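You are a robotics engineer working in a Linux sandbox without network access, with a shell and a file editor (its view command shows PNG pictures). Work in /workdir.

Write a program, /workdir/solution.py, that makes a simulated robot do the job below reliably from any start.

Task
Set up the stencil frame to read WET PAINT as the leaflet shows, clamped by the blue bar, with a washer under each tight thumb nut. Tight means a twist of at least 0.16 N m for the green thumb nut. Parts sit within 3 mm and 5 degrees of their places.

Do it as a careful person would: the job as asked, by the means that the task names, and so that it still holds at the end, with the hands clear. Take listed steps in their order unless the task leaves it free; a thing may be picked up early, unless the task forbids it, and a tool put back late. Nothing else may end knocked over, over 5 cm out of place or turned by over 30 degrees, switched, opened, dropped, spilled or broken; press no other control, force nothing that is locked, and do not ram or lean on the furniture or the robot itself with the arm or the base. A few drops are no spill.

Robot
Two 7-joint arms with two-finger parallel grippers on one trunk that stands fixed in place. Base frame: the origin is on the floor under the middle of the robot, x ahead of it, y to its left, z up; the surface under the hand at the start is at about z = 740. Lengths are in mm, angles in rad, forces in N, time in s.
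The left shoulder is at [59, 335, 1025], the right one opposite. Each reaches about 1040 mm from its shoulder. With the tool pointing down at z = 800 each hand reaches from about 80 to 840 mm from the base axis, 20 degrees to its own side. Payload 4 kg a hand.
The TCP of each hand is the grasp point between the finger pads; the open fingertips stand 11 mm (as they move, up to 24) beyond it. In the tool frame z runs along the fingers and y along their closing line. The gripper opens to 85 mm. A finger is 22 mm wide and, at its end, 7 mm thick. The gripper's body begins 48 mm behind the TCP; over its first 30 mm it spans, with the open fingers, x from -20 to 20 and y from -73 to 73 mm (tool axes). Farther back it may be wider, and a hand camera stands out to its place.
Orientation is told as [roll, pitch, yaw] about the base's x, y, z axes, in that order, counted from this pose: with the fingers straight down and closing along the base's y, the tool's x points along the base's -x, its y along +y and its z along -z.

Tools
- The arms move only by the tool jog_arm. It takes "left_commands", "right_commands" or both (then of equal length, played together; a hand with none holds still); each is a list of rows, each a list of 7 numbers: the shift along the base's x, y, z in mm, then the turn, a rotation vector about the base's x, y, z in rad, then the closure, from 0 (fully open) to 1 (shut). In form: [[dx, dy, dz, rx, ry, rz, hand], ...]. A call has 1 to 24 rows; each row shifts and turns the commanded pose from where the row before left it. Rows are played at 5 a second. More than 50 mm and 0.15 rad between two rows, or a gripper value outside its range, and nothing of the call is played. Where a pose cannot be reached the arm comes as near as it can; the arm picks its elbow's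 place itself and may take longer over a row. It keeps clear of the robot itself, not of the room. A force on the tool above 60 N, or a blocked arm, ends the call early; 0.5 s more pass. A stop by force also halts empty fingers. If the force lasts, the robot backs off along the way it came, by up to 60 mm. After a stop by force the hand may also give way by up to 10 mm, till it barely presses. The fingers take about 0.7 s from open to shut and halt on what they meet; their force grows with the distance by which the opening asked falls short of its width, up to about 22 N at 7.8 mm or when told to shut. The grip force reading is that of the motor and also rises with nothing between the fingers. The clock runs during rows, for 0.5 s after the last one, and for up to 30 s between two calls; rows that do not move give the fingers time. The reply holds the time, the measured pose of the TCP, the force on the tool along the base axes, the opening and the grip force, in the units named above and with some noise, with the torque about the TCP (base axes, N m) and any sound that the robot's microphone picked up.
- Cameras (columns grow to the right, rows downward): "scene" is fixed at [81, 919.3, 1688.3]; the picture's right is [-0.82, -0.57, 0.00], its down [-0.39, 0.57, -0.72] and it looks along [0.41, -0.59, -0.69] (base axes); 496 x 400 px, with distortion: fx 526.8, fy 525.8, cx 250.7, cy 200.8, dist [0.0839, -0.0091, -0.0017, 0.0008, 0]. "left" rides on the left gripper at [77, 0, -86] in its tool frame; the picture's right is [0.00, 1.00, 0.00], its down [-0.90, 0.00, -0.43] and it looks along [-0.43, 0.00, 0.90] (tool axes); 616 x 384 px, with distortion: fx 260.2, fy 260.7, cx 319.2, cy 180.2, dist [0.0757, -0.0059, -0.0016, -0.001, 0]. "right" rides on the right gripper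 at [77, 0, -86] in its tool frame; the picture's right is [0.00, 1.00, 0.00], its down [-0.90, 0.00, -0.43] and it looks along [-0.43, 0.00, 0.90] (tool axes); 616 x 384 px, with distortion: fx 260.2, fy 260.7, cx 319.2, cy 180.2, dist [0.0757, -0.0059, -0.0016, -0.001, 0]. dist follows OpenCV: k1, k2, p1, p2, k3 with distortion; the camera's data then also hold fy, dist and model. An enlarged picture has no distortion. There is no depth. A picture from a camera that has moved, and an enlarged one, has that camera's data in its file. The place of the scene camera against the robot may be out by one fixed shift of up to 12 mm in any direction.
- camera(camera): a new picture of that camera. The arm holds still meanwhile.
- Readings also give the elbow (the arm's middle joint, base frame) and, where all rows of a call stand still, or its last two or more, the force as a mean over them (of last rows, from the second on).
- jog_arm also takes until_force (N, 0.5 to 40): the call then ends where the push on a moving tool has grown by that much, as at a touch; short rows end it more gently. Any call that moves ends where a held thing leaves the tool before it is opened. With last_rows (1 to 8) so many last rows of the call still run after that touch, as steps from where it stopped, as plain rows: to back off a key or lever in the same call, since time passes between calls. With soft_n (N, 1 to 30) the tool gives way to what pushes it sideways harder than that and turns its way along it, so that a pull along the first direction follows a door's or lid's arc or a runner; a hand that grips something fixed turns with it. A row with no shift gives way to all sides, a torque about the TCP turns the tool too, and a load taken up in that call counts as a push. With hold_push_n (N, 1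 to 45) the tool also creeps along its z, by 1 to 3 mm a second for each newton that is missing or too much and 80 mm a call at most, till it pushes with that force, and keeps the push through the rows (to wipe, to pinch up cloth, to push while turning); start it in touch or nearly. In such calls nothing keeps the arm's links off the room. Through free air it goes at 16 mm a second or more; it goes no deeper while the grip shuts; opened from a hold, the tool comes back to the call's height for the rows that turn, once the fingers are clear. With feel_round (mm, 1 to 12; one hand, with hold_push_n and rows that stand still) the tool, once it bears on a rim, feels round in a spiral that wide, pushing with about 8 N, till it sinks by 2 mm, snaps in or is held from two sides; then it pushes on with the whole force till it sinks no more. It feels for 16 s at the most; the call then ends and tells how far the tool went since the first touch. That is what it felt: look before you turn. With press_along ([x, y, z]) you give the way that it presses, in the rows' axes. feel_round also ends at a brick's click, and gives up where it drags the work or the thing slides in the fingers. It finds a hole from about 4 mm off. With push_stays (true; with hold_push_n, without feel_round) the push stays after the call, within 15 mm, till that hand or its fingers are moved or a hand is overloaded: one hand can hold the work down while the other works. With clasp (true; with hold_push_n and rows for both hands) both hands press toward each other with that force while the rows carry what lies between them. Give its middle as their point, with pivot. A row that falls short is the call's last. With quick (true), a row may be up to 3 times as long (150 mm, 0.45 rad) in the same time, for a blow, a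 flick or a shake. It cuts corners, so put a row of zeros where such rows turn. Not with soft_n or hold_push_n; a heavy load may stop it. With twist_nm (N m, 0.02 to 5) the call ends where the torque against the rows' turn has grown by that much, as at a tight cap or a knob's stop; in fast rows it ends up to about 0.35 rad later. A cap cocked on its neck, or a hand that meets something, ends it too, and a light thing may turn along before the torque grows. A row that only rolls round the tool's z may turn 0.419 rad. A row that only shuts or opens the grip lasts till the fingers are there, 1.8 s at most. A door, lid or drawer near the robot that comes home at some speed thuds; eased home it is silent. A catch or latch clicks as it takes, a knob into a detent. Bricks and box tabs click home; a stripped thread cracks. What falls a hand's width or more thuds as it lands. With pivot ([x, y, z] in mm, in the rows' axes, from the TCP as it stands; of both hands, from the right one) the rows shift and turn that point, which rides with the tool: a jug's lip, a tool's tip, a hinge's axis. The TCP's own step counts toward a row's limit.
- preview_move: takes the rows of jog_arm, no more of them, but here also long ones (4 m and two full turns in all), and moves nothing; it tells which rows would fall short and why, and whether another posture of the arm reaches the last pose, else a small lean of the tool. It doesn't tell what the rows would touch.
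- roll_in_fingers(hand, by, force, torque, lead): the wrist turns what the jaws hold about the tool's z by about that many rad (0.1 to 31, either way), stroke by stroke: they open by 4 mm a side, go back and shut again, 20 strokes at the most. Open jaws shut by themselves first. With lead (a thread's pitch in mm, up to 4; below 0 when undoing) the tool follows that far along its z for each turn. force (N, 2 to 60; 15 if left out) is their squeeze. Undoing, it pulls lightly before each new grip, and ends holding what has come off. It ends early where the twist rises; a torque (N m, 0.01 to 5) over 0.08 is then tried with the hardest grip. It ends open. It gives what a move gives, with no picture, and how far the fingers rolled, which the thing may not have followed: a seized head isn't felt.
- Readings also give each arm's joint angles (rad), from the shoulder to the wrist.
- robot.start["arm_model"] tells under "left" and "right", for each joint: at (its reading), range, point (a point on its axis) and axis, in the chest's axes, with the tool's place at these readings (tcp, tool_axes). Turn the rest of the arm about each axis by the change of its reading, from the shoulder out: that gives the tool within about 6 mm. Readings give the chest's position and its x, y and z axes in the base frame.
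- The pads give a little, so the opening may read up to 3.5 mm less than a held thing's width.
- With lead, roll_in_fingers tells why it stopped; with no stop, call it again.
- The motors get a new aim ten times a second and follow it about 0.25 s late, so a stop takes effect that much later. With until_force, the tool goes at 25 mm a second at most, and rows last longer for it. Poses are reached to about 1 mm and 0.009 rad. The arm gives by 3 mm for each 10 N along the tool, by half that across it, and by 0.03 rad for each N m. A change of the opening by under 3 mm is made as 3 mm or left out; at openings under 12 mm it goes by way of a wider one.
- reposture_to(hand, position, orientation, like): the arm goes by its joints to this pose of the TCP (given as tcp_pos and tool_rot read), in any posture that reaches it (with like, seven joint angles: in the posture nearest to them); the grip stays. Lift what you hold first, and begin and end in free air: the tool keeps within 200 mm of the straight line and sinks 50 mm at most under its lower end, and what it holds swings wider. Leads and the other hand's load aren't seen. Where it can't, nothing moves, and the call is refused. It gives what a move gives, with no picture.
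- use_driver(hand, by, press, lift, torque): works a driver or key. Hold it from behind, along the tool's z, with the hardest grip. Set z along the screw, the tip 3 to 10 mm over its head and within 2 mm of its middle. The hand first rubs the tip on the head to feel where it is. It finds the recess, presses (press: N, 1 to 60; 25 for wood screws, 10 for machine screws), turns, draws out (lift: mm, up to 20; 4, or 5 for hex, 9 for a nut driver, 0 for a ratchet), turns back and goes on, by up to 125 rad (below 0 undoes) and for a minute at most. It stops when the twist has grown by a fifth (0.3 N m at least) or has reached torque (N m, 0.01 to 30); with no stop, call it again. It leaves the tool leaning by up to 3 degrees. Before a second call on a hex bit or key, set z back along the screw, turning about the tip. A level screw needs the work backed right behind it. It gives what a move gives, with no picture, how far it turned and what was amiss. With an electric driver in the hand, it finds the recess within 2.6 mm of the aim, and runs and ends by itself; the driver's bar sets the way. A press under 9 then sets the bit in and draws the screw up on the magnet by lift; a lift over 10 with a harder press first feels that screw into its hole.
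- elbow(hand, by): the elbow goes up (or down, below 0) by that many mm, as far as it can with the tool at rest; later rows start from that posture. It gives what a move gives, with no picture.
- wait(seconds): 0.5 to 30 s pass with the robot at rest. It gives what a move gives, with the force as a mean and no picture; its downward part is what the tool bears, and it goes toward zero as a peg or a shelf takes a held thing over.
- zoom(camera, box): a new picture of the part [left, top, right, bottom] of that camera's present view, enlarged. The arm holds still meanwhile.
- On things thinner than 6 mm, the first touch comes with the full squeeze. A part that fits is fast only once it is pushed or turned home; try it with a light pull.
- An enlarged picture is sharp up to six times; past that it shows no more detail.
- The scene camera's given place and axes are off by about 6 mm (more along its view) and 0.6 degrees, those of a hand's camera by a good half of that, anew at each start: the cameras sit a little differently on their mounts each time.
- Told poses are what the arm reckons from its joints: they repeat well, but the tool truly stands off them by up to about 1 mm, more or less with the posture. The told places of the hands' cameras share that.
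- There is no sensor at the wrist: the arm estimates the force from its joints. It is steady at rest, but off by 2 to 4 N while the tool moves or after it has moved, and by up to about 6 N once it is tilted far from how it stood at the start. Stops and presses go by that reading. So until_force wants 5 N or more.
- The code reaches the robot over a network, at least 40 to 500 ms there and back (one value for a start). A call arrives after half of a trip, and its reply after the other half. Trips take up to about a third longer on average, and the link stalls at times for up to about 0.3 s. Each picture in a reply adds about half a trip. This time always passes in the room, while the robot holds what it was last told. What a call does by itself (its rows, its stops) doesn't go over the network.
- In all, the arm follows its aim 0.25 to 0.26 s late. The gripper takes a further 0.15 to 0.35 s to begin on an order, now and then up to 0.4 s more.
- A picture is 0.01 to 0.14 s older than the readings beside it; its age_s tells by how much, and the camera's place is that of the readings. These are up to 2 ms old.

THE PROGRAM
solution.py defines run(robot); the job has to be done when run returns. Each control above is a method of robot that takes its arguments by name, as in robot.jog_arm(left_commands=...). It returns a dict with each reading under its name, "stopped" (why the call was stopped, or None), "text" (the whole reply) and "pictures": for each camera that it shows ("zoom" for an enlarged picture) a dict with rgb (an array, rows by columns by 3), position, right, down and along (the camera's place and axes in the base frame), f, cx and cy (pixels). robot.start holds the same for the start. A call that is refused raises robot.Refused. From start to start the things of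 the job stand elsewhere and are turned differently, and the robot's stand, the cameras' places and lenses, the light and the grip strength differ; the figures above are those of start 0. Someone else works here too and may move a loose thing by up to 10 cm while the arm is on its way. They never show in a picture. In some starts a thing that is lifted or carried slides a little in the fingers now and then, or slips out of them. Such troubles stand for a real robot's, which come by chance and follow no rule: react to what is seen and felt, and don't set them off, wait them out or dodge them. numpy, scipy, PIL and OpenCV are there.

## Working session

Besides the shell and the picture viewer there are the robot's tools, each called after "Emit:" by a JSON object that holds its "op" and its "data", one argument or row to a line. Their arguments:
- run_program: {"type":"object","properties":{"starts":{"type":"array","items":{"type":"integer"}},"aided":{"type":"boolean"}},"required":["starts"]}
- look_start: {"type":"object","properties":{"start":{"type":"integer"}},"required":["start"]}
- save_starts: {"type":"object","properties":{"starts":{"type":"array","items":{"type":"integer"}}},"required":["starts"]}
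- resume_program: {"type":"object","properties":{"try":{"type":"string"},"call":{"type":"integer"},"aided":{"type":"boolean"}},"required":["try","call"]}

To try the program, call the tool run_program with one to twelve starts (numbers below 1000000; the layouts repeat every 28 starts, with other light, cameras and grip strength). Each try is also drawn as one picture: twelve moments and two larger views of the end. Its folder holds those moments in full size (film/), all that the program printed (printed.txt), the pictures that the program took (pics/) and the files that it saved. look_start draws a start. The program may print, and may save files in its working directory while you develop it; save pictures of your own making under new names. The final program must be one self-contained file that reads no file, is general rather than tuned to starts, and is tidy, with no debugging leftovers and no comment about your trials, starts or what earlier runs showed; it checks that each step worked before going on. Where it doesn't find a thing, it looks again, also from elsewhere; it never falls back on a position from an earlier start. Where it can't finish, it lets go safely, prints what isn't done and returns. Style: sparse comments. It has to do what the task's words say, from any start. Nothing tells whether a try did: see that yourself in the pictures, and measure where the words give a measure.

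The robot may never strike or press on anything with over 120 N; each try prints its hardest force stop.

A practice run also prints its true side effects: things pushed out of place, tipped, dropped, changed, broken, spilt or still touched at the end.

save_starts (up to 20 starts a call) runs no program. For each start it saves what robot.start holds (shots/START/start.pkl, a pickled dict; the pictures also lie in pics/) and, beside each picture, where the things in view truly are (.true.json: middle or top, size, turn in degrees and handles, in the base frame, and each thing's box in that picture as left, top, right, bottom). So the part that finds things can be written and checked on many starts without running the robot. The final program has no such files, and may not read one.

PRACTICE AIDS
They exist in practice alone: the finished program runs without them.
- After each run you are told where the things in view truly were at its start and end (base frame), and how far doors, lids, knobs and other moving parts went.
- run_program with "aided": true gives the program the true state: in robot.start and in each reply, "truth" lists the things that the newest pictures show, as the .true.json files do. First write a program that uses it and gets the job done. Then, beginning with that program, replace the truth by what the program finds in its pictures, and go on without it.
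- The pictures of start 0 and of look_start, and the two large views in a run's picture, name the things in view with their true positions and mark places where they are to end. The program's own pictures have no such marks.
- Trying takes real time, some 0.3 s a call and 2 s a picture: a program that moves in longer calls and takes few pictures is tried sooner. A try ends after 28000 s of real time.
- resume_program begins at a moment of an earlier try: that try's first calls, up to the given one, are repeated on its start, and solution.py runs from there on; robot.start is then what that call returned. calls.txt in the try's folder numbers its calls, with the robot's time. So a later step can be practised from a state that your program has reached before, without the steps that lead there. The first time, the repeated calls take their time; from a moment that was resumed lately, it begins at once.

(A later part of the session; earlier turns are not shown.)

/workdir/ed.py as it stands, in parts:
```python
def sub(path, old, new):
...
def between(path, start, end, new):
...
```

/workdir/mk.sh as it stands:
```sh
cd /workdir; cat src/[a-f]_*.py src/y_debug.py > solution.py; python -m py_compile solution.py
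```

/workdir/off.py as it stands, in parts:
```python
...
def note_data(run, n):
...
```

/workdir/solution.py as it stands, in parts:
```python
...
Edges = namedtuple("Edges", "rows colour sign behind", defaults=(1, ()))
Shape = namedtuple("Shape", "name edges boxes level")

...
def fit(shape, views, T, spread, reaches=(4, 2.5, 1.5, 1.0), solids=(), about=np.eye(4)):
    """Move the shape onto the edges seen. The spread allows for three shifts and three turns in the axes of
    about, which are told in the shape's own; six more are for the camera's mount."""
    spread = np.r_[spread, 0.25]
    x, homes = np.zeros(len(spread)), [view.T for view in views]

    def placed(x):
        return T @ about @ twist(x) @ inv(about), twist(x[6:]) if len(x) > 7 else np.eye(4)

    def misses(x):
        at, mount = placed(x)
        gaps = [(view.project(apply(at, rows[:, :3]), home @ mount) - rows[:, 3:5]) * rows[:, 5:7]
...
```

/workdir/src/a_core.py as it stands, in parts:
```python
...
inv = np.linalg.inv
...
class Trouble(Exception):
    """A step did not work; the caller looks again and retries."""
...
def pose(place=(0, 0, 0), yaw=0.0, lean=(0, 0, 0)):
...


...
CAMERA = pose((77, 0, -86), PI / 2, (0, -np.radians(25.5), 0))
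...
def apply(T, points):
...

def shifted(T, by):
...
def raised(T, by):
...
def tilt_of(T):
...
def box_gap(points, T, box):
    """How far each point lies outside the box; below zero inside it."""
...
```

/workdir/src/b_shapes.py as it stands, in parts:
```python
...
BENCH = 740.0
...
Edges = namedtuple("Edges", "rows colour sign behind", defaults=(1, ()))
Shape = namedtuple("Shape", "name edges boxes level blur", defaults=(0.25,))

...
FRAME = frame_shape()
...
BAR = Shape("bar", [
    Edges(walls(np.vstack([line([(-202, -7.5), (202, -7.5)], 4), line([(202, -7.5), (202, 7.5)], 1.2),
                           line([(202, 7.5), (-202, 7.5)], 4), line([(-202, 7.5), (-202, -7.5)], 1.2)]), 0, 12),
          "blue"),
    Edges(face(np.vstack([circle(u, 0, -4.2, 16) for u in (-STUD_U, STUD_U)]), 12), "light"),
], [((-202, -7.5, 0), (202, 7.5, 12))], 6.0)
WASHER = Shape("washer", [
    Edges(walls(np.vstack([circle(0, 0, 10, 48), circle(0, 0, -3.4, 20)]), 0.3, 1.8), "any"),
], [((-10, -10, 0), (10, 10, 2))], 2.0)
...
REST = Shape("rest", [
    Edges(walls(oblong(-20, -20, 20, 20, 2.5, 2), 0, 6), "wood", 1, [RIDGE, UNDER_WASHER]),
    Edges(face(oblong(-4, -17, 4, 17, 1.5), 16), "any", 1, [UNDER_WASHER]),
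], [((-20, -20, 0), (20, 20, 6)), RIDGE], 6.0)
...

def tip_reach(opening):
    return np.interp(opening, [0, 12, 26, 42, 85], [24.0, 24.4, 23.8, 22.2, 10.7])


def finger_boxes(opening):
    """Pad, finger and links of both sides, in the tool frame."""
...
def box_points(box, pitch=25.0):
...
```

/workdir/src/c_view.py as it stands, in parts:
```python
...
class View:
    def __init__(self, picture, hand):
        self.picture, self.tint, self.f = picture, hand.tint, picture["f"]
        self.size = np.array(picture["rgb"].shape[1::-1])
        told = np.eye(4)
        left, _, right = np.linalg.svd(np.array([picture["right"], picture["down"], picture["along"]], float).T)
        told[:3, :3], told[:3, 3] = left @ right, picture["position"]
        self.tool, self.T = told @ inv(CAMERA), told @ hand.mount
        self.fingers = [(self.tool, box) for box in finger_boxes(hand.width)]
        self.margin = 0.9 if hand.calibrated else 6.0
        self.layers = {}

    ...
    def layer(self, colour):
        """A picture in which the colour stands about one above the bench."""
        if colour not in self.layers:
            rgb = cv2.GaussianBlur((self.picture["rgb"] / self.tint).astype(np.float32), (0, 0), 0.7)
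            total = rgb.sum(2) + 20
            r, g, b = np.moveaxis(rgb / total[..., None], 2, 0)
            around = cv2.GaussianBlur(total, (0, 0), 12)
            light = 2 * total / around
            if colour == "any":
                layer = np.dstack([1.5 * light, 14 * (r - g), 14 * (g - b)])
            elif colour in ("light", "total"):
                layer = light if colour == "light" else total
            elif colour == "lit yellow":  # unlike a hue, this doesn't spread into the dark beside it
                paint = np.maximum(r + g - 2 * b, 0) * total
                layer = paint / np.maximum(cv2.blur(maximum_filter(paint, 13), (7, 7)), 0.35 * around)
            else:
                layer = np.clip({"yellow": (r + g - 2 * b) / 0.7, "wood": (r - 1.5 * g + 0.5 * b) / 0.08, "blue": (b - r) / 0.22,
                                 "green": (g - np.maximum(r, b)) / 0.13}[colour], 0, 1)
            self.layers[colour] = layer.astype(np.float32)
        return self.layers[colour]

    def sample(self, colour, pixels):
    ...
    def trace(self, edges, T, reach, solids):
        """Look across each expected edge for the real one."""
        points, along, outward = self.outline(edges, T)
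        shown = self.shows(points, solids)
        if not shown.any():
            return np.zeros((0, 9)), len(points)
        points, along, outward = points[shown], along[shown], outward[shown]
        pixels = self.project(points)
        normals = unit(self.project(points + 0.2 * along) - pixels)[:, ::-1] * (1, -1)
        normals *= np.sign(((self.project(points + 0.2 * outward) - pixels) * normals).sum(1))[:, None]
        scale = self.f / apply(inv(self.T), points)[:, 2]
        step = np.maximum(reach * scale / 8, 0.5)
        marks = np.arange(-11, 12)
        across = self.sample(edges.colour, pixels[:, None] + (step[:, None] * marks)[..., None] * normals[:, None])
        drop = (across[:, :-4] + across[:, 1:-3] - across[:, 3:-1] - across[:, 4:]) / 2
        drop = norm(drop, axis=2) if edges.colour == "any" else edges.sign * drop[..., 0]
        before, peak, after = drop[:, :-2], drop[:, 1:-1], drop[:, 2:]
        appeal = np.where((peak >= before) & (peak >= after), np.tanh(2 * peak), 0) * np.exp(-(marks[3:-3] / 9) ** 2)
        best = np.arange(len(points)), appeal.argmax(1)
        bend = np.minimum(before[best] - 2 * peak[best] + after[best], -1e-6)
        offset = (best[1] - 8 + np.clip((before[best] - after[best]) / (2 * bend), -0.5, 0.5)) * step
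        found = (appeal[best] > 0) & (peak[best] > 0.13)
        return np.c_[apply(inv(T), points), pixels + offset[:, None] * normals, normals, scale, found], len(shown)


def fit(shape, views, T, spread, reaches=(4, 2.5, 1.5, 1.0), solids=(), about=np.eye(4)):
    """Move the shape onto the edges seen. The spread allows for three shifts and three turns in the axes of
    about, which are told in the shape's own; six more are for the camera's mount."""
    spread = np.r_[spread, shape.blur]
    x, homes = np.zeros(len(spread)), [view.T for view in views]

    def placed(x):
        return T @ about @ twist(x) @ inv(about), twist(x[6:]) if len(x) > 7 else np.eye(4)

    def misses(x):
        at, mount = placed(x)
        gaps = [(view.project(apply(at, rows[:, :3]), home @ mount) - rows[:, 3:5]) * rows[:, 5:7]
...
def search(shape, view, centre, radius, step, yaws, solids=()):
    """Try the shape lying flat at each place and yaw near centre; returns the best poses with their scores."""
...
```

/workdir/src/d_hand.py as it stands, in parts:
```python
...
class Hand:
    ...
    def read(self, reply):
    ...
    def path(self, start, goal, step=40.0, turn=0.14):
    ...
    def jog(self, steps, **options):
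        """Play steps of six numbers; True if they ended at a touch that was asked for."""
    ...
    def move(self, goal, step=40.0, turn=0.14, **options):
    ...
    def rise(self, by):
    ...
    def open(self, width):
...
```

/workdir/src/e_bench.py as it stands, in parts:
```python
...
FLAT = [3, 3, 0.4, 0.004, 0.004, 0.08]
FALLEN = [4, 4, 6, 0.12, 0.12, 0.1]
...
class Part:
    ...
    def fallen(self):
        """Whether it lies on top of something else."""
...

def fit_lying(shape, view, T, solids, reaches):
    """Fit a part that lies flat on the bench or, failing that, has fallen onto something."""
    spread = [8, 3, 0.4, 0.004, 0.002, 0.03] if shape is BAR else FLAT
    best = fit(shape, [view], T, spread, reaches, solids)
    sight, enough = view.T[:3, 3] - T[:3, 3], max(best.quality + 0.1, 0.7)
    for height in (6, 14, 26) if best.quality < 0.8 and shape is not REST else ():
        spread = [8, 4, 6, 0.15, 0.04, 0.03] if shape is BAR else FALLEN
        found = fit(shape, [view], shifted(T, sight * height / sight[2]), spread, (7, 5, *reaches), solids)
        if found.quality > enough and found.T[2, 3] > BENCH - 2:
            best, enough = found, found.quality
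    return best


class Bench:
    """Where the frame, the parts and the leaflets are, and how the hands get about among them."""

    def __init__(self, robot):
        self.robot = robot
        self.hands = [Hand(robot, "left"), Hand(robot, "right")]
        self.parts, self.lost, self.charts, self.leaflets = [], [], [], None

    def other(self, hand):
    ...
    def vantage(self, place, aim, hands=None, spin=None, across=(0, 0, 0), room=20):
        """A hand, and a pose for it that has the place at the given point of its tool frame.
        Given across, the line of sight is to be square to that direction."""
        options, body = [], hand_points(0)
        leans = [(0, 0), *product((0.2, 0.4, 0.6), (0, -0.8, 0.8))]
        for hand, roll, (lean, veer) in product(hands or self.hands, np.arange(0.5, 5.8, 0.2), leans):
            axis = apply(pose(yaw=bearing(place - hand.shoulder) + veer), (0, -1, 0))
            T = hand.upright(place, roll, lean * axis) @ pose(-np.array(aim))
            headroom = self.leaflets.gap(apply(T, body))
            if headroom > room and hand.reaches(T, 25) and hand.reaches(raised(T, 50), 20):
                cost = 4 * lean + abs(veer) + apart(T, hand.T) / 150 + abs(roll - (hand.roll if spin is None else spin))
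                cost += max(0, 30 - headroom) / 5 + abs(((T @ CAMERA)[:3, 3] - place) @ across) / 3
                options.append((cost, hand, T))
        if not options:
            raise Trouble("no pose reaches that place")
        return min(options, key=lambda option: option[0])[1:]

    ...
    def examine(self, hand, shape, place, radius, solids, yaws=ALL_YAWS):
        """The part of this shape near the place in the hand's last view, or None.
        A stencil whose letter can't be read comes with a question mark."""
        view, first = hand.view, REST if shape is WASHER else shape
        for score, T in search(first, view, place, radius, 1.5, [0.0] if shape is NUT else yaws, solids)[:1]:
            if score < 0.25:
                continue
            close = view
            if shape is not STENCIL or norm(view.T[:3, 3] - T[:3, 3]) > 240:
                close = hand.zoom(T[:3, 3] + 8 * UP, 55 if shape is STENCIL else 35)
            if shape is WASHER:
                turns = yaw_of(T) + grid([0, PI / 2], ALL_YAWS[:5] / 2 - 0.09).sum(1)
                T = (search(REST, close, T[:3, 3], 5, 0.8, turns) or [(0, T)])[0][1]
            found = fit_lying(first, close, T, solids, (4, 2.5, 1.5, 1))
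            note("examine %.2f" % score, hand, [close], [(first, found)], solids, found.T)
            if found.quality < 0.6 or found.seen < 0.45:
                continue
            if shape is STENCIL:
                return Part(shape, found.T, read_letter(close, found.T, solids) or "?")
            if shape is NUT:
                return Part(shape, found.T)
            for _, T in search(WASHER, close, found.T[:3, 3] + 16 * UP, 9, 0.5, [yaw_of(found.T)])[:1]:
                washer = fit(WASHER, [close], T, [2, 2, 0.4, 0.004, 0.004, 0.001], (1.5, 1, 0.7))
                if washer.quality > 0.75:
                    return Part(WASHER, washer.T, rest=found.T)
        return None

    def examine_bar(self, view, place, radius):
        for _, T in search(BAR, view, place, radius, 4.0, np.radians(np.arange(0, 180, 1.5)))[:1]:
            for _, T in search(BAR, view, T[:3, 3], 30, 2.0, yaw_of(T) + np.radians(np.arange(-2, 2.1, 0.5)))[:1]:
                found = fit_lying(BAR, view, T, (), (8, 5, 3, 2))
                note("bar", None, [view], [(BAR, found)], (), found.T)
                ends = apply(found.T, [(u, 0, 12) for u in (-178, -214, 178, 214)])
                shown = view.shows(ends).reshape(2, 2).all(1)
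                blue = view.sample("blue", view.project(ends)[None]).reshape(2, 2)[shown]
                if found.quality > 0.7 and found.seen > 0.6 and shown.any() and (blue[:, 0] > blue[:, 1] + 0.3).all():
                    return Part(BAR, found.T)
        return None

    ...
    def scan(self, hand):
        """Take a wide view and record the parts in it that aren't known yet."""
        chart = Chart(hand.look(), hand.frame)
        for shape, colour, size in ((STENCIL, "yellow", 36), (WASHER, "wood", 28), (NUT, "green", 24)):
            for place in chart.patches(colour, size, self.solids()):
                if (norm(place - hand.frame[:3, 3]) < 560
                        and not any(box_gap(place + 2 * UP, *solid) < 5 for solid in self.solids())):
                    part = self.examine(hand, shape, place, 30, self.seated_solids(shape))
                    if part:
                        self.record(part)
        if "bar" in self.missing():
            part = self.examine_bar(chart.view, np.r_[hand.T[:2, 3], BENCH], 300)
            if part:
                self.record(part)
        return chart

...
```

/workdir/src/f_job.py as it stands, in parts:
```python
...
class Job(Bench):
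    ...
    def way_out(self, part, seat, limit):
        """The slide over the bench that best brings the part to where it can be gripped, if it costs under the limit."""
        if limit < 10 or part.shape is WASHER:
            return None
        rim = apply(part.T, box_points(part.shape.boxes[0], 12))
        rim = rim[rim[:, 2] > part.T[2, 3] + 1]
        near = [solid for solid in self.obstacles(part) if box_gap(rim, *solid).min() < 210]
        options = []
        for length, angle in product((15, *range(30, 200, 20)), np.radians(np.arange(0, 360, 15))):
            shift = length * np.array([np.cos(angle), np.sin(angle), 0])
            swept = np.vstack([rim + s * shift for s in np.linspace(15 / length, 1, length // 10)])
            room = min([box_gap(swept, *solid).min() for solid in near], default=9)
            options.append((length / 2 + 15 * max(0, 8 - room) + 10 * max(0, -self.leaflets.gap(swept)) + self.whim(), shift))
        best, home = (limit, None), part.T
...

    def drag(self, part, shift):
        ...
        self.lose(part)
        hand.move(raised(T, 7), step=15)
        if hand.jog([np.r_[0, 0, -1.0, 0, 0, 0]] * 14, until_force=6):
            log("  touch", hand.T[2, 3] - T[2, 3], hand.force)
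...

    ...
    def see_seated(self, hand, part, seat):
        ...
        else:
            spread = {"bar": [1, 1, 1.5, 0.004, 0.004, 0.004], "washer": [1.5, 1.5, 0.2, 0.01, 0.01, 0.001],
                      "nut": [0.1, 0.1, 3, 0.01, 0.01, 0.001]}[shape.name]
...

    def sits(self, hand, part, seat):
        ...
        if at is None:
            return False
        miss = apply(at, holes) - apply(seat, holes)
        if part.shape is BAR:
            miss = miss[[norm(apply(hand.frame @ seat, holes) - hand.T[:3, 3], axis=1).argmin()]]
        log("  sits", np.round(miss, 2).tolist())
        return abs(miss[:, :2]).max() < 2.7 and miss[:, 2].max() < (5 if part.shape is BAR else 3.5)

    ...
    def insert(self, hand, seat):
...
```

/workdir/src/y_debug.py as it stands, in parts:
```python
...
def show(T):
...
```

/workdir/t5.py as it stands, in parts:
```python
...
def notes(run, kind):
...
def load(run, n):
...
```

```bash
cd /workdir && cat > /tmp/e1.py <<'EOF'
import sys; sys.path.insert(0, "/workdir")
from ed import *
sub("b", '''Shape = namedtuple("Shape", "name edges boxes level blur", defaults=(0.25,))''', '''Shape = namedtuple("Shape", "name edges boxes level")''')
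sub("c", "spread = np.r_[spread, shape.blur]", "spread = np.r_[spread, 0.25]")
sub("c", '''        across = self.sample(edges.colour, pixels''', '''        colour = "dark blue" if edges.colour == "blue" and reach < 3 else edges.colour
        across = self.sample(colour, pixels''')
sub("c", '''            elif colour == "lit yellow":  # unlike a hue, this doesn't spread into the dark beside it
''', '''            elif colour == "dark blue":  # unlike a hue, this and the next don't shift an edge
                layer = (2.5 * (b - r) - 0.35) * light
            elif colour == "lit yellow":
''')
sub("c", '''for box in finger_boxes(hand.width)]''', '''for box in (PALM, *finger_boxes(hand.width))]''')
sub("b", '''

def tip_reach(opening):''', '''
PALM = ((-20, -73, -80), (20, 73, -48))


def tip_reach(opening):''')
EOF
python /tmp/e1.py; cat > t7.py <<'EOF'
from t5 import *
for run in ("028_start1", "029_start3", "029_start6", "033_start0", "033_start2", "033_start4", "033_start7"):
    for n in notes(run, "grip")[:5]:
        views, items, solids = load(run, n)
        tool_ = views[0].tool
        out = []
        for zs, reaches in ((1.5, (10, 7, 4, 2.5, 1.5, 1)), (1.5, (10, 7, 4, 2.9, 2, 1.5, 1, 1)), (0.4, (10, 7, 4, 2.9, 2, 1.5, 1, 1))):
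            local = np.eye(4); local[:3, :3] = np.round((inv(tool_) @ items[0][1])[:3, :3]); local[2, 3] = 28.8; T0 = tool_ @ local
            pads = inv(T0) @ tool_ @ pose((0, 0, 18))
            f = fit(BAR, views, T0, [4, 0.5, zs, 0.002, 0.1, 0.01], reaches, solids, pads)
            ends = apply(inv(tool_) @ f.T, [(-190, 0, 0), (190, 0, 0)])
            ends = ends[ends[:, 0].argsort()]
            out.append("q%.2f %4.1f y %4.1f %4.1f z %4.1f %4.1f" % (f.quality, ends[:, 0].mean(), *ends[:, 1], *ends[:, 2]))
        print(run[9:], n, " | ".join(out))
EOF
python t7.py
```

```text
1 127 q0.93  0.1 y -0.4  0.6 z 29.9 29.6 | q0.93  0.1 y -0.4  0.6 z 29.9 29.6 | q0.93  0.2 y -0.3  0.6 z 29.8 29.4
1 130 q0.96  0.2 y -0.0  0.3 z 29.4 30.4 | q0.96  0.2 y  0.0  0.3 z 29.4 30.4 | q0.96  0.2 y  0.0  0.3 z 29.3 30.2
1 133 q0.96  0.2 y -0.1  0.3 z 29.9 30.3 | q0.96  0.2 y -0.1  0.3 z 29.9 30.3 | q0.97  0.2 y -0.0  0.3 z 29.8 29.9
1 136 q0.96  0.4 y  0.2  0.1 z 29.6 30.6 | q0.96  0.4 y  0.2  0.1 z 29.6 30.6 | q0.96  0.4 y  0.2  0.1 z 29.5 30.3
1 139 q0.77  0.3 y  0.3  0.1 z 27.6 30.2 | q0.76  0.3 y  0.3  0.1 z 27.6 30.1 | q0.77  0.3 y  0.3  0.1 z 27.6 30.1
3 128 q0.95  1.5 y  0.3 -0.1 z 29.2 31.1 | q0.95  1.5 y  0.3 -0.1 z 29.2 31.2 | q0.95  1.5 y  0.3 -0.1 z 29.1 30.8
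3 131 q0.95  0.9 y  0.5 -0.3 z 28.4 30.9 | q0.95  0.9 y  0.5 -0.3 z 28.4 30.9 | q0.95  0.9 y  0.5 -0.3 z 28.3 30.7
3 134 q0.97  1.1 y  0.5 -0.3 z 29.2 31.2 | q0.97  1.1 y  0.5 -0.3 z 29.1 31.2 | q0.97  1.1 y  0.4 -0.3 z 29.0 30.9
3 137 q0.83  1.1 y  0.4 -0.3 z 28.3 31.2 | q0.83  1.1 y  0.4 -0.3 z 28.3 31.2 | q0.83  1.1 y  0.3 -0.3 z 28.2 30.8
6 125 q0.92  2.0 y  0.4 -0.2 z 28.3 30.0 | q0.93  2.0 y  0.4 -0.2 z 28.3 30.0 | q0.92  2.0 y  0.4 -0.2 z 28.3 29.9
6 128 q0.96  1.4 y -0.3  0.3 z 29.5 29.8 | q0.96  1.4 y -0.3  0.3 z 29.5 29.9 | q0.96  1.4 y -0.3  0.3 z 29.5 29.6
6 131 q0.98 -2.7 y -0.3  0.3 z 28.5 30.3 | q0.98 -2.7 y -0.3  0.3 z 28.5 30.3 | q0.98 -2.7 y -0.4  0.3 z 28.4 30.2
6 134 q0.96  1.4 y -0.4  0.5 z 29.5 30.1 | q0.96  1.4 y -0.4  0.5 z 29.5 30.1 | q0.96  1.4 y -0.5  0.5 z 29.4 29.8
6 137 q0.80  1.2 y -0.7  0.6 z 27.7 29.6 | q0.80  1.2 y -0.7  0.6 z 27.7 29.6 | q0.80  1.2 y -0.7  0.6 z 27.7 29.6
0 140 q0.91 -1.4 y  1.0 -0.7 z 29.7 30.3 | q0.92 -1.4 y  1.0 -0.7 z 29.7 30.3 | q0.92 -1.4 y  0.9 -0.6 z 29.6 30.0
0 143 q0.92 -1.3 y  0.8 -0.5 z 28.7 30.3 | q0.92 -1.3 y  0.8 -0.5 z 28.7 30.3 | q0.92 -1.3 y  0.7 -0.5 z 28.4 30.2
0 146 q0.94 -1.3 y  0.7 -0.4 z 28.8 30.5 | q0.94 -1.3 y  0.7 -0.4 z 28.7 30.6 | q0.94 -1.3 y  0.6 -0.4 z 28.6 30.3
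0 149 q0.95 -1.5 y  0.8 -0.5 z 30.1 29.9 | q0.95 -1.5 y  0.8 -0.5 z 30.1 29.9 | q0.95 -1.5 y  0.7 -0.5 z 29.8 29.6
0 152 q0.81 -1.3 y  0.3 -0.2 z 26.3 30.7 | q0.81 -1.3 y  0.3 -0.2 z 26.3 30.7 | q0.81 -1.3 y  0.3 -0.2 z 26.4 30.8
2 128 q0.80  1.1 y  0.3 -0.8 z 26.3 31.0 | q0.80  1.1 y  0.3 -0.8 z 26.3 31.0 | q0.80  1.1 y  0.3 -0.8 z 26.4 31.2
2 131 q0.85  0.6 y  0.8 -1.0 z 30.4 30.0 | q0.85  0.6 y  0.8 -1.0 z 30.4 30.3 | q0.88  0.6 y  0.8 -1.0 z 30.0 28.9
2 134 q0.80 -0.2 y -0.4 -0.4 z 36.9 25.8 | q0.80 -0.2 y -0.5 -0.4 z 37.0 25.7 | q0.78 -0.1 y -0.3 -0.4 z 35.9 23.7
2 137 q0.78 -0.0 y -0.5 -0.4 z 36.9 24.9 | q0.77 -0.0 y -0.5 -0.4 z 37.1 25.0 | q0.76  0.1 y -0.3 -0.4 z 35.8 23.4
2 140 q0.90  0.1 y  0.5 -1.1 z 23.1 38.8 | q0.91  0.1 y  0.5 -1.1 z 23.0 38.9 | q0.91  0.1 y  0.6 -1.2 z 21.8 37.4
4 130 q0.80 -0.4 y  2.3 -1.8 z 30.4 29.8 | q0.80 -0.4 y  2.8 -2.1 z 31.1 29.5 | q0.81 -0.3 y  0.8 -1.1 z 28.7 30.3
4 133 q0.88 -0.6 y -0.1 -0.6 z 27.4 30.4 | q0.88 -0.6 y -0.1 -0.6 z 27.4 30.4 | q0.88 -0.6 y -0.2 -0.5 z 27.3 30.3
4 136 q0.89 -0.2 y -0.1 -0.6 z 27.7 30.7 | q0.89 -0.2 y -0.0 -0.7 z 27.7 30.8 | q0.89 -0.2 y -0.1 -0.6 z 27.7 30.7
4 139 q0.93 -0.8 y -0.4 -0.4 z 26.9 30.2 | q0.93 -0.8 y -0.4 -0.4 z 26.9 30.2 | q0.93 -0.8 y -0.4 -0.4 z 26.9 30.3
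7 127 q0.88 -0.5 y  0.8 -0.7 z 27.2 33.8 | q0.89 -0.5 y  0.8 -0.7 z 27.2 33.8 | q0.88 -0.5 y  0.7 -0.7 z 26.8 32.6
7 130 q0.88 -0.2 y  0.6 -0.7 z 26.5 33.6 | q0.91 -0.2 y  0.6 -0.7 z 26.4 33.7 | q0.89 -0.2 y  0.6 -0.6 z 26.3 32.6
7 133 q0.83 -0.1 y  0.6 -0.6 z 26.7 34.3 | q0.83 -0.1 y  0.6 -0.6 z 26.8 34.2 | q0.85 -0.0 y  0.5 -0.6 z 26.5 32.5
7 136 q0.87 -0.2 y  0.8 -0.7 z 26.5 33.7 | q0.88 -0.2 y  0.8 -0.7 z 26.6 33.6 | q0.87 -0.2 y  0.8 -0.7 z 26.3 32.6
7 139 q0.80  0.1 y  1.0 -0.8 z 26.1 33.5 | q0.80  0.1 y  1.0 -0.8 z 26.1 33.4 | q0.80  0.1 y  0.9 -0.8 z 25.9 32.7
```

```bash
cd /workdir && cat > /tmp/e1.py <<'EOF'
import sys; sys.path.insert(0, "/workdir")
from ed import *
sub("e", '''Given across, the line of sight is to be square to that direction."""''', '''Given across, the line of sight is to be oblique, and square to that direction."""''')
sub("e", '''                cost += max(0, 30 - headroom) / 5 + abs(((T @ CAMERA)[:3, 3] - place) @ across) / 3
''', '''                sight = (T @ CAMERA)[:3, 3] - place
                cost += max(0, 30 - headroom) / 5 + abs(sight @ across) / 3 + max(0, 52 - abs(np.cross(sight, across)[2])) / 4
''')
between("e", "def fit_lying(", "class Bench:", '''def fit_lying(shape, view, T, frame, solids, reaches):
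    """Fit a part that lies flat on the bench or, failing that, has fallen onto something."""
    def trial(start, spread, reaches):
        found = fit(shape, [view], start, spread, reaches, solids)
        sunk = box_gap(apply(found.T, box_points(shape.boxes[0])), frame, FRAME.boxes[0]).min() < -0.1
        sunk &= found.T[2, 3] < BENCH + 3 or found.T[2, 3] < BENCH + 8 and tilt_of(found.T) < 0.04
        return found._replace(quality=0.0) if sunk or found.T[2, 3] < BENCH - 3 else found

    best = trial(T, [8, 3, 0.4, 0.004, 0.002, 0.03] if shape is BAR else FLAT, reaches)
    sight, enough = view.T[:3, 3] - T[:3, 3], max(best.quality + 0.1, 0.7)
    for height in (6, 14, 26) if best.quality < 0.8 and shape is not REST else ():
        spread = [8, 4, 6, 0.15, 0.04, 0.03] if shape is BAR else FALLEN
        found = trial(shifted(T, sight * height / sight[2]), spread, (7, 5, *reaches))
        if found.quality > enough:
            best, enough = found, found.quality
    return best


''')
sub("e", "found = fit_lying(first, close, T, solids, (4, 2.5, 1.5, 1))", "found = fit_lying(first, close, T, hand.frame, solids, (4, 2.5, 1.5, 1))")
sub("e", "found = fit_lying(BAR, view, T, (), (8, 5, 3, 2))", "found = fit_lying(BAR, view, T, hand.frame, (), (8, 5, 3, 2))")
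sub("e", '''    def examine_bar(self, view, place, radius):
''', '''    def examine_bar(self, hand, place, radius):
        view = hand.view
''')
sub("e", "self.examine_bar(chart.view, ", "self.examine_bar(hand, ")
sub("f", '"bar": [1, 1, 1.5, 0.004, 0.004, 0.004]', '"bar": [1, 1, 0.6, 0.004, 0.002, 0.004]')
sub("f", "if limit < 10 or part.shape is WASHER:", "if limit < 10 or part.shape is WASHER or part.fallen():")
sub("f", "hand.move(raised(T, 7), step=15)\n        if hand.jog(", "if not hand.move(raised(T, 7), step=15, until_force=8) and hand.jog(")
sub("d", '''                return False
        raise Trouble("the %s arm can't reach''', '''                return False
            if self.force > 14:
                self.rise(15)
                raise Trouble("the %s hand has met something" % self.name)
        raise Trouble("the %s arm can't reach''')
EOF
python /tmp/e1.py; cat > t7.py <<'EOF'
from t5 import *
for f in ("d_hand", "e_bench"): exec(open(f"src/{f}.py").read())
run = "033_start0"
frame = note_data(run, 164)[1][0][1]
for n in (162, 167, 168, 169):
    views, items, solids = load(run, n)
    f = fit_lying(BAR, views[0], items[0][1], frame, (), (8, 5, 3, 2))
    print(n, f.quality, show(f.T), show(inv(frame) @ f.T))
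for run in sorted(glob.glob("runs/02[89]*") + glob.glob("runs/033*")):
    run = run[5:]
    try: txt = open("runs/%s/printed.txt" % run).read()
    except: continue
    ns = [int(m.group(1)) for m in re.finditer(r"#(\d+) (bar  bar|confirm . bar)", txt)][:3]
    for n in ns:
        views, items, solids = load(run, n)
        f = fit_lying(BAR, views[0], items[0][1], pose((0, 0, 0)), (), (8, 5, 3, 2))
        print(run, n, "%.2f" % f.quality, show(f.T), re.search(r"#%d .*" % n, txt).group(0))
EOF
python t7.py
```

```text
162 0.8294573643410853 (580.4 123.2 739.8 yaw 86.23 tilt 0.09) (7.1 14.2 -0.6 yaw 179.89 tilt 0.10)
167 0.8178294573643411 (583.1 123.3 739.8 yaw 86.37 tilt 0.11) (6.9 16.8 -0.7 yaw -179.96 tilt 0.16)
168 0.7790697674418605 (588.9 122.4 740.0 yaw 86.37 tilt 0.05) (7.4 22.7 -0.4 yaw -179.96 tilt 0.11)
169 0.8294573643410853 (579.9 122.7 739.8 yaw 86.31 tilt 0.09) (7.7 13.7 -0.7 yaw 179.98 tilt 0.10)
028_start1 12 0.95 (396.9 197.2 739.9 yaw 98.59 tilt 0.07) #12 bar  bar q0.99 s0.71 (397.0 197.3 739.9 | 0.00 -0.05 98.57)
028_start1 124 0.99 (396.8 197.3 740.2 yaw 98.57 tilt 0.26) #124 confirm l bar q0.94 s0.69 (396.8 197.2 740.1 | -0.21 -0.07 98.56)
029_start0 14 0.94 (376.8 67.9 738.8 yaw 101.09 tilt 0.12) #14 bar  bar q0.98 s1.00 (376.9 68.0 739.2 | 0.08 0.01 101.12)
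029_start2 12 0.70 (543.0 136.6 739.9 yaw 88.17 tilt 0.02) #12 bar  bar q0.69 s0.73 (543.5 135.2 740.0 | 0.01 -0.01 88.13)
029_start2 16 0.97 (539.3 64.8 740.3 yaw 88.37 tilt 0.03) #16 bar  bar q0.91 s0.86 (539.8 64.8 740.3 | -0.02 0.01 88.34)
029_start3 12 0.96 (508.5 174.9 739.9 yaw 82.41 tilt 0.01) #12 bar  bar q0.94 s0.78 (508.7 175.1 740.0 | -0.00 -0.00 82.39)
029_start3 125 0.87 (507.9 175.2 740.5 yaw 82.50 tilt 0.29) #125 confirm l bar q0.96 s0.62 (507.9 175.2 740.4 | -0.23 0.03 82.49)
029_start4 12 0.98 (464.7 230.4 739.8 yaw 86.59 tilt 0.04) #12 bar  bar q0.93 s0.94 (465.0 230.8 739.9 | 0.01 -0.02 86.57)
029_start5 12 0.97 (500.6 167.2 739.9 yaw 99.01 tilt 0.04) #12 bar  bar q0.95 s0.79 (500.8 167.6 739.9 | 0.01 -0.02 98.99)
029_start5 128 0.96 (499.0 167.3 740.2 yaw 99.02 tilt 0.44) #128 confirm l bar q0.80 s0.70 (499.0 167.3 740.0 | -0.37 -0.08 99.01)
029_start5 186 0.97 (520.4 145.0 740.7 yaw -88.50 tilt 0.17) #186 confirm l bar q0.79 s0.69 (520.4 145.0 740.6 | 0.15 0.00 -88.49)
029_start6 14 1.00 (380.9 -55.6 739.5 yaw 80.04 tilt 0.13) #14 bar  bar q0.99 s1.00 (381.1 -55.3 739.7 | 0.07 -0.03 80.03)
029_start6 122 0.94 (381.6 -55.3 740.2 yaw 79.84 tilt 0.41) #122 confirm r bar q1.00 s0.67 (381.5 -55.4 740.1 | -0.34 0.04 79.84)
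033_start0 15 0.93 (377.1 68.3 739.1 yaw 101.12 tilt 0.10) #15 bar  bar q0.98 s1.00 (377.3 68.3 739.3 | 0.07 0.00 101.14)
033_start0 137 0.96 (375.1 67.9 739.8 yaw 100.94 tilt 0.17) #137 confirm r bar q0.96 s0.70 (375.1 67.9 739.7 | -0.13 -0.04 100.92)
033_start0 162 0.83 (580.4 123.2 739.8 yaw 86.23 tilt 0.09) #162 bar  bar q0.73 s1.00 (580.1 121.3 740.0 | 0.01 0.08 86.20)
033_start2 12 0.63 (543.8 160.9 739.9 yaw 88.15 tilt 0.02) #12 bar  bar q0.63 s0.78 (544.4 162.0 740.0 | 0.01 -0.01 88.11)
033_start2 16 0.97 (539.3 65.0 740.3 yaw 88.37 tilt 0.04) #16 bar  bar q0.92 s0.86 (539.9 65.1 740.3 | -0.02 0.01 88.35)
033_start2 125 0.88 (538.2 65.1 740.6 yaw 88.25 tilt 0.18) #125 confirm l bar q0.79 s0.70 (538.2 65.1 740.6 | -0.15 0.02 88.23)
033_start4 13 0.99 (464.7 230.4 740.5 yaw 86.63 tilt 0.09) #13 bar  bar q0.94 s0.92 (465.2 230.4 740.4 | -0.05 -0.03 86.62)
033_start4 127 0.90 (465.7 230.4 740.4 yaw 86.64 tilt 0.40) #127 confirm l bar q0.99 s0.62 (465.6 230.3 740.3 | -0.36 -0.01 86.62)
033_start7 14 0.99 (445.4 147.3 739.9 yaw 84.58 tilt 0.05) #14 bar  bar q0.95 s0.66 (445.7 147.4 739.9 | -0.01 -0.02 84.57)
033_start7 124 0.95 (447.9 147.2 739.3 yaw 84.65 tilt 0.75) #124 confirm r bar q0.77 s0.69 (447.9 147.2 739.2 | -0.70 0.05 84.65)
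033_start7 143 1.00 (474.9 105.6 739.5 yaw 88.50 tilt 0.08) #143 bar  bar q0.95 s1.00 (474.4 105.6 739.9 | 0.00 0.04 88.50)
```

```bash
cd /workdir && cat > /tmp/e1.py <<'EOF'
import sys; sys.path.insert(0, "/workdir")
from ed import *
between("e", "        sunk = box_gap(", "    best = trial(", '''        in_frame = box_gap(apply(found.T, box_points(shape.boxes[0])), frame, ((-203, -43, -20), (203, 43, 6))).min() < 0
        return found._replace(quality=0.0) if in_frame or found.T[2, 3] < BENCH - 3 else found

''')
sub("e", "if found.quality > 0.7 and found.seen > 0.6 and shown.any()", "if found.quality > 0.76 and found.seen > 0.6 and shown.any()")
EOF
python /tmp/e1.py; python t7.py | head -4; sh mk.sh
```

```text
162 0.8217054263565892 (588.2 124.8 756.6 yaw 86.40 tilt 58.48) (5.1 21.8 16.2 yaw -179.98 tilt 58.50)
167 0.0 (583.1 123.3 739.8 yaw 86.37 tilt 0.11) (6.9 16.8 -0.7 yaw -179.96 tilt 0.16)
168 0.7635658914728682 (584.7 126.1 759.0 yaw 86.33 tilt 27.91) (4.0 18.3 18.6 yaw 179.98 tilt 27.93)
169 0.8062015503875969 (582.0 131.2 749.9 yaw 86.30 tilt 1.59) (-0.9 15.2 9.5 yaw 179.97 tilt 1.58)
```

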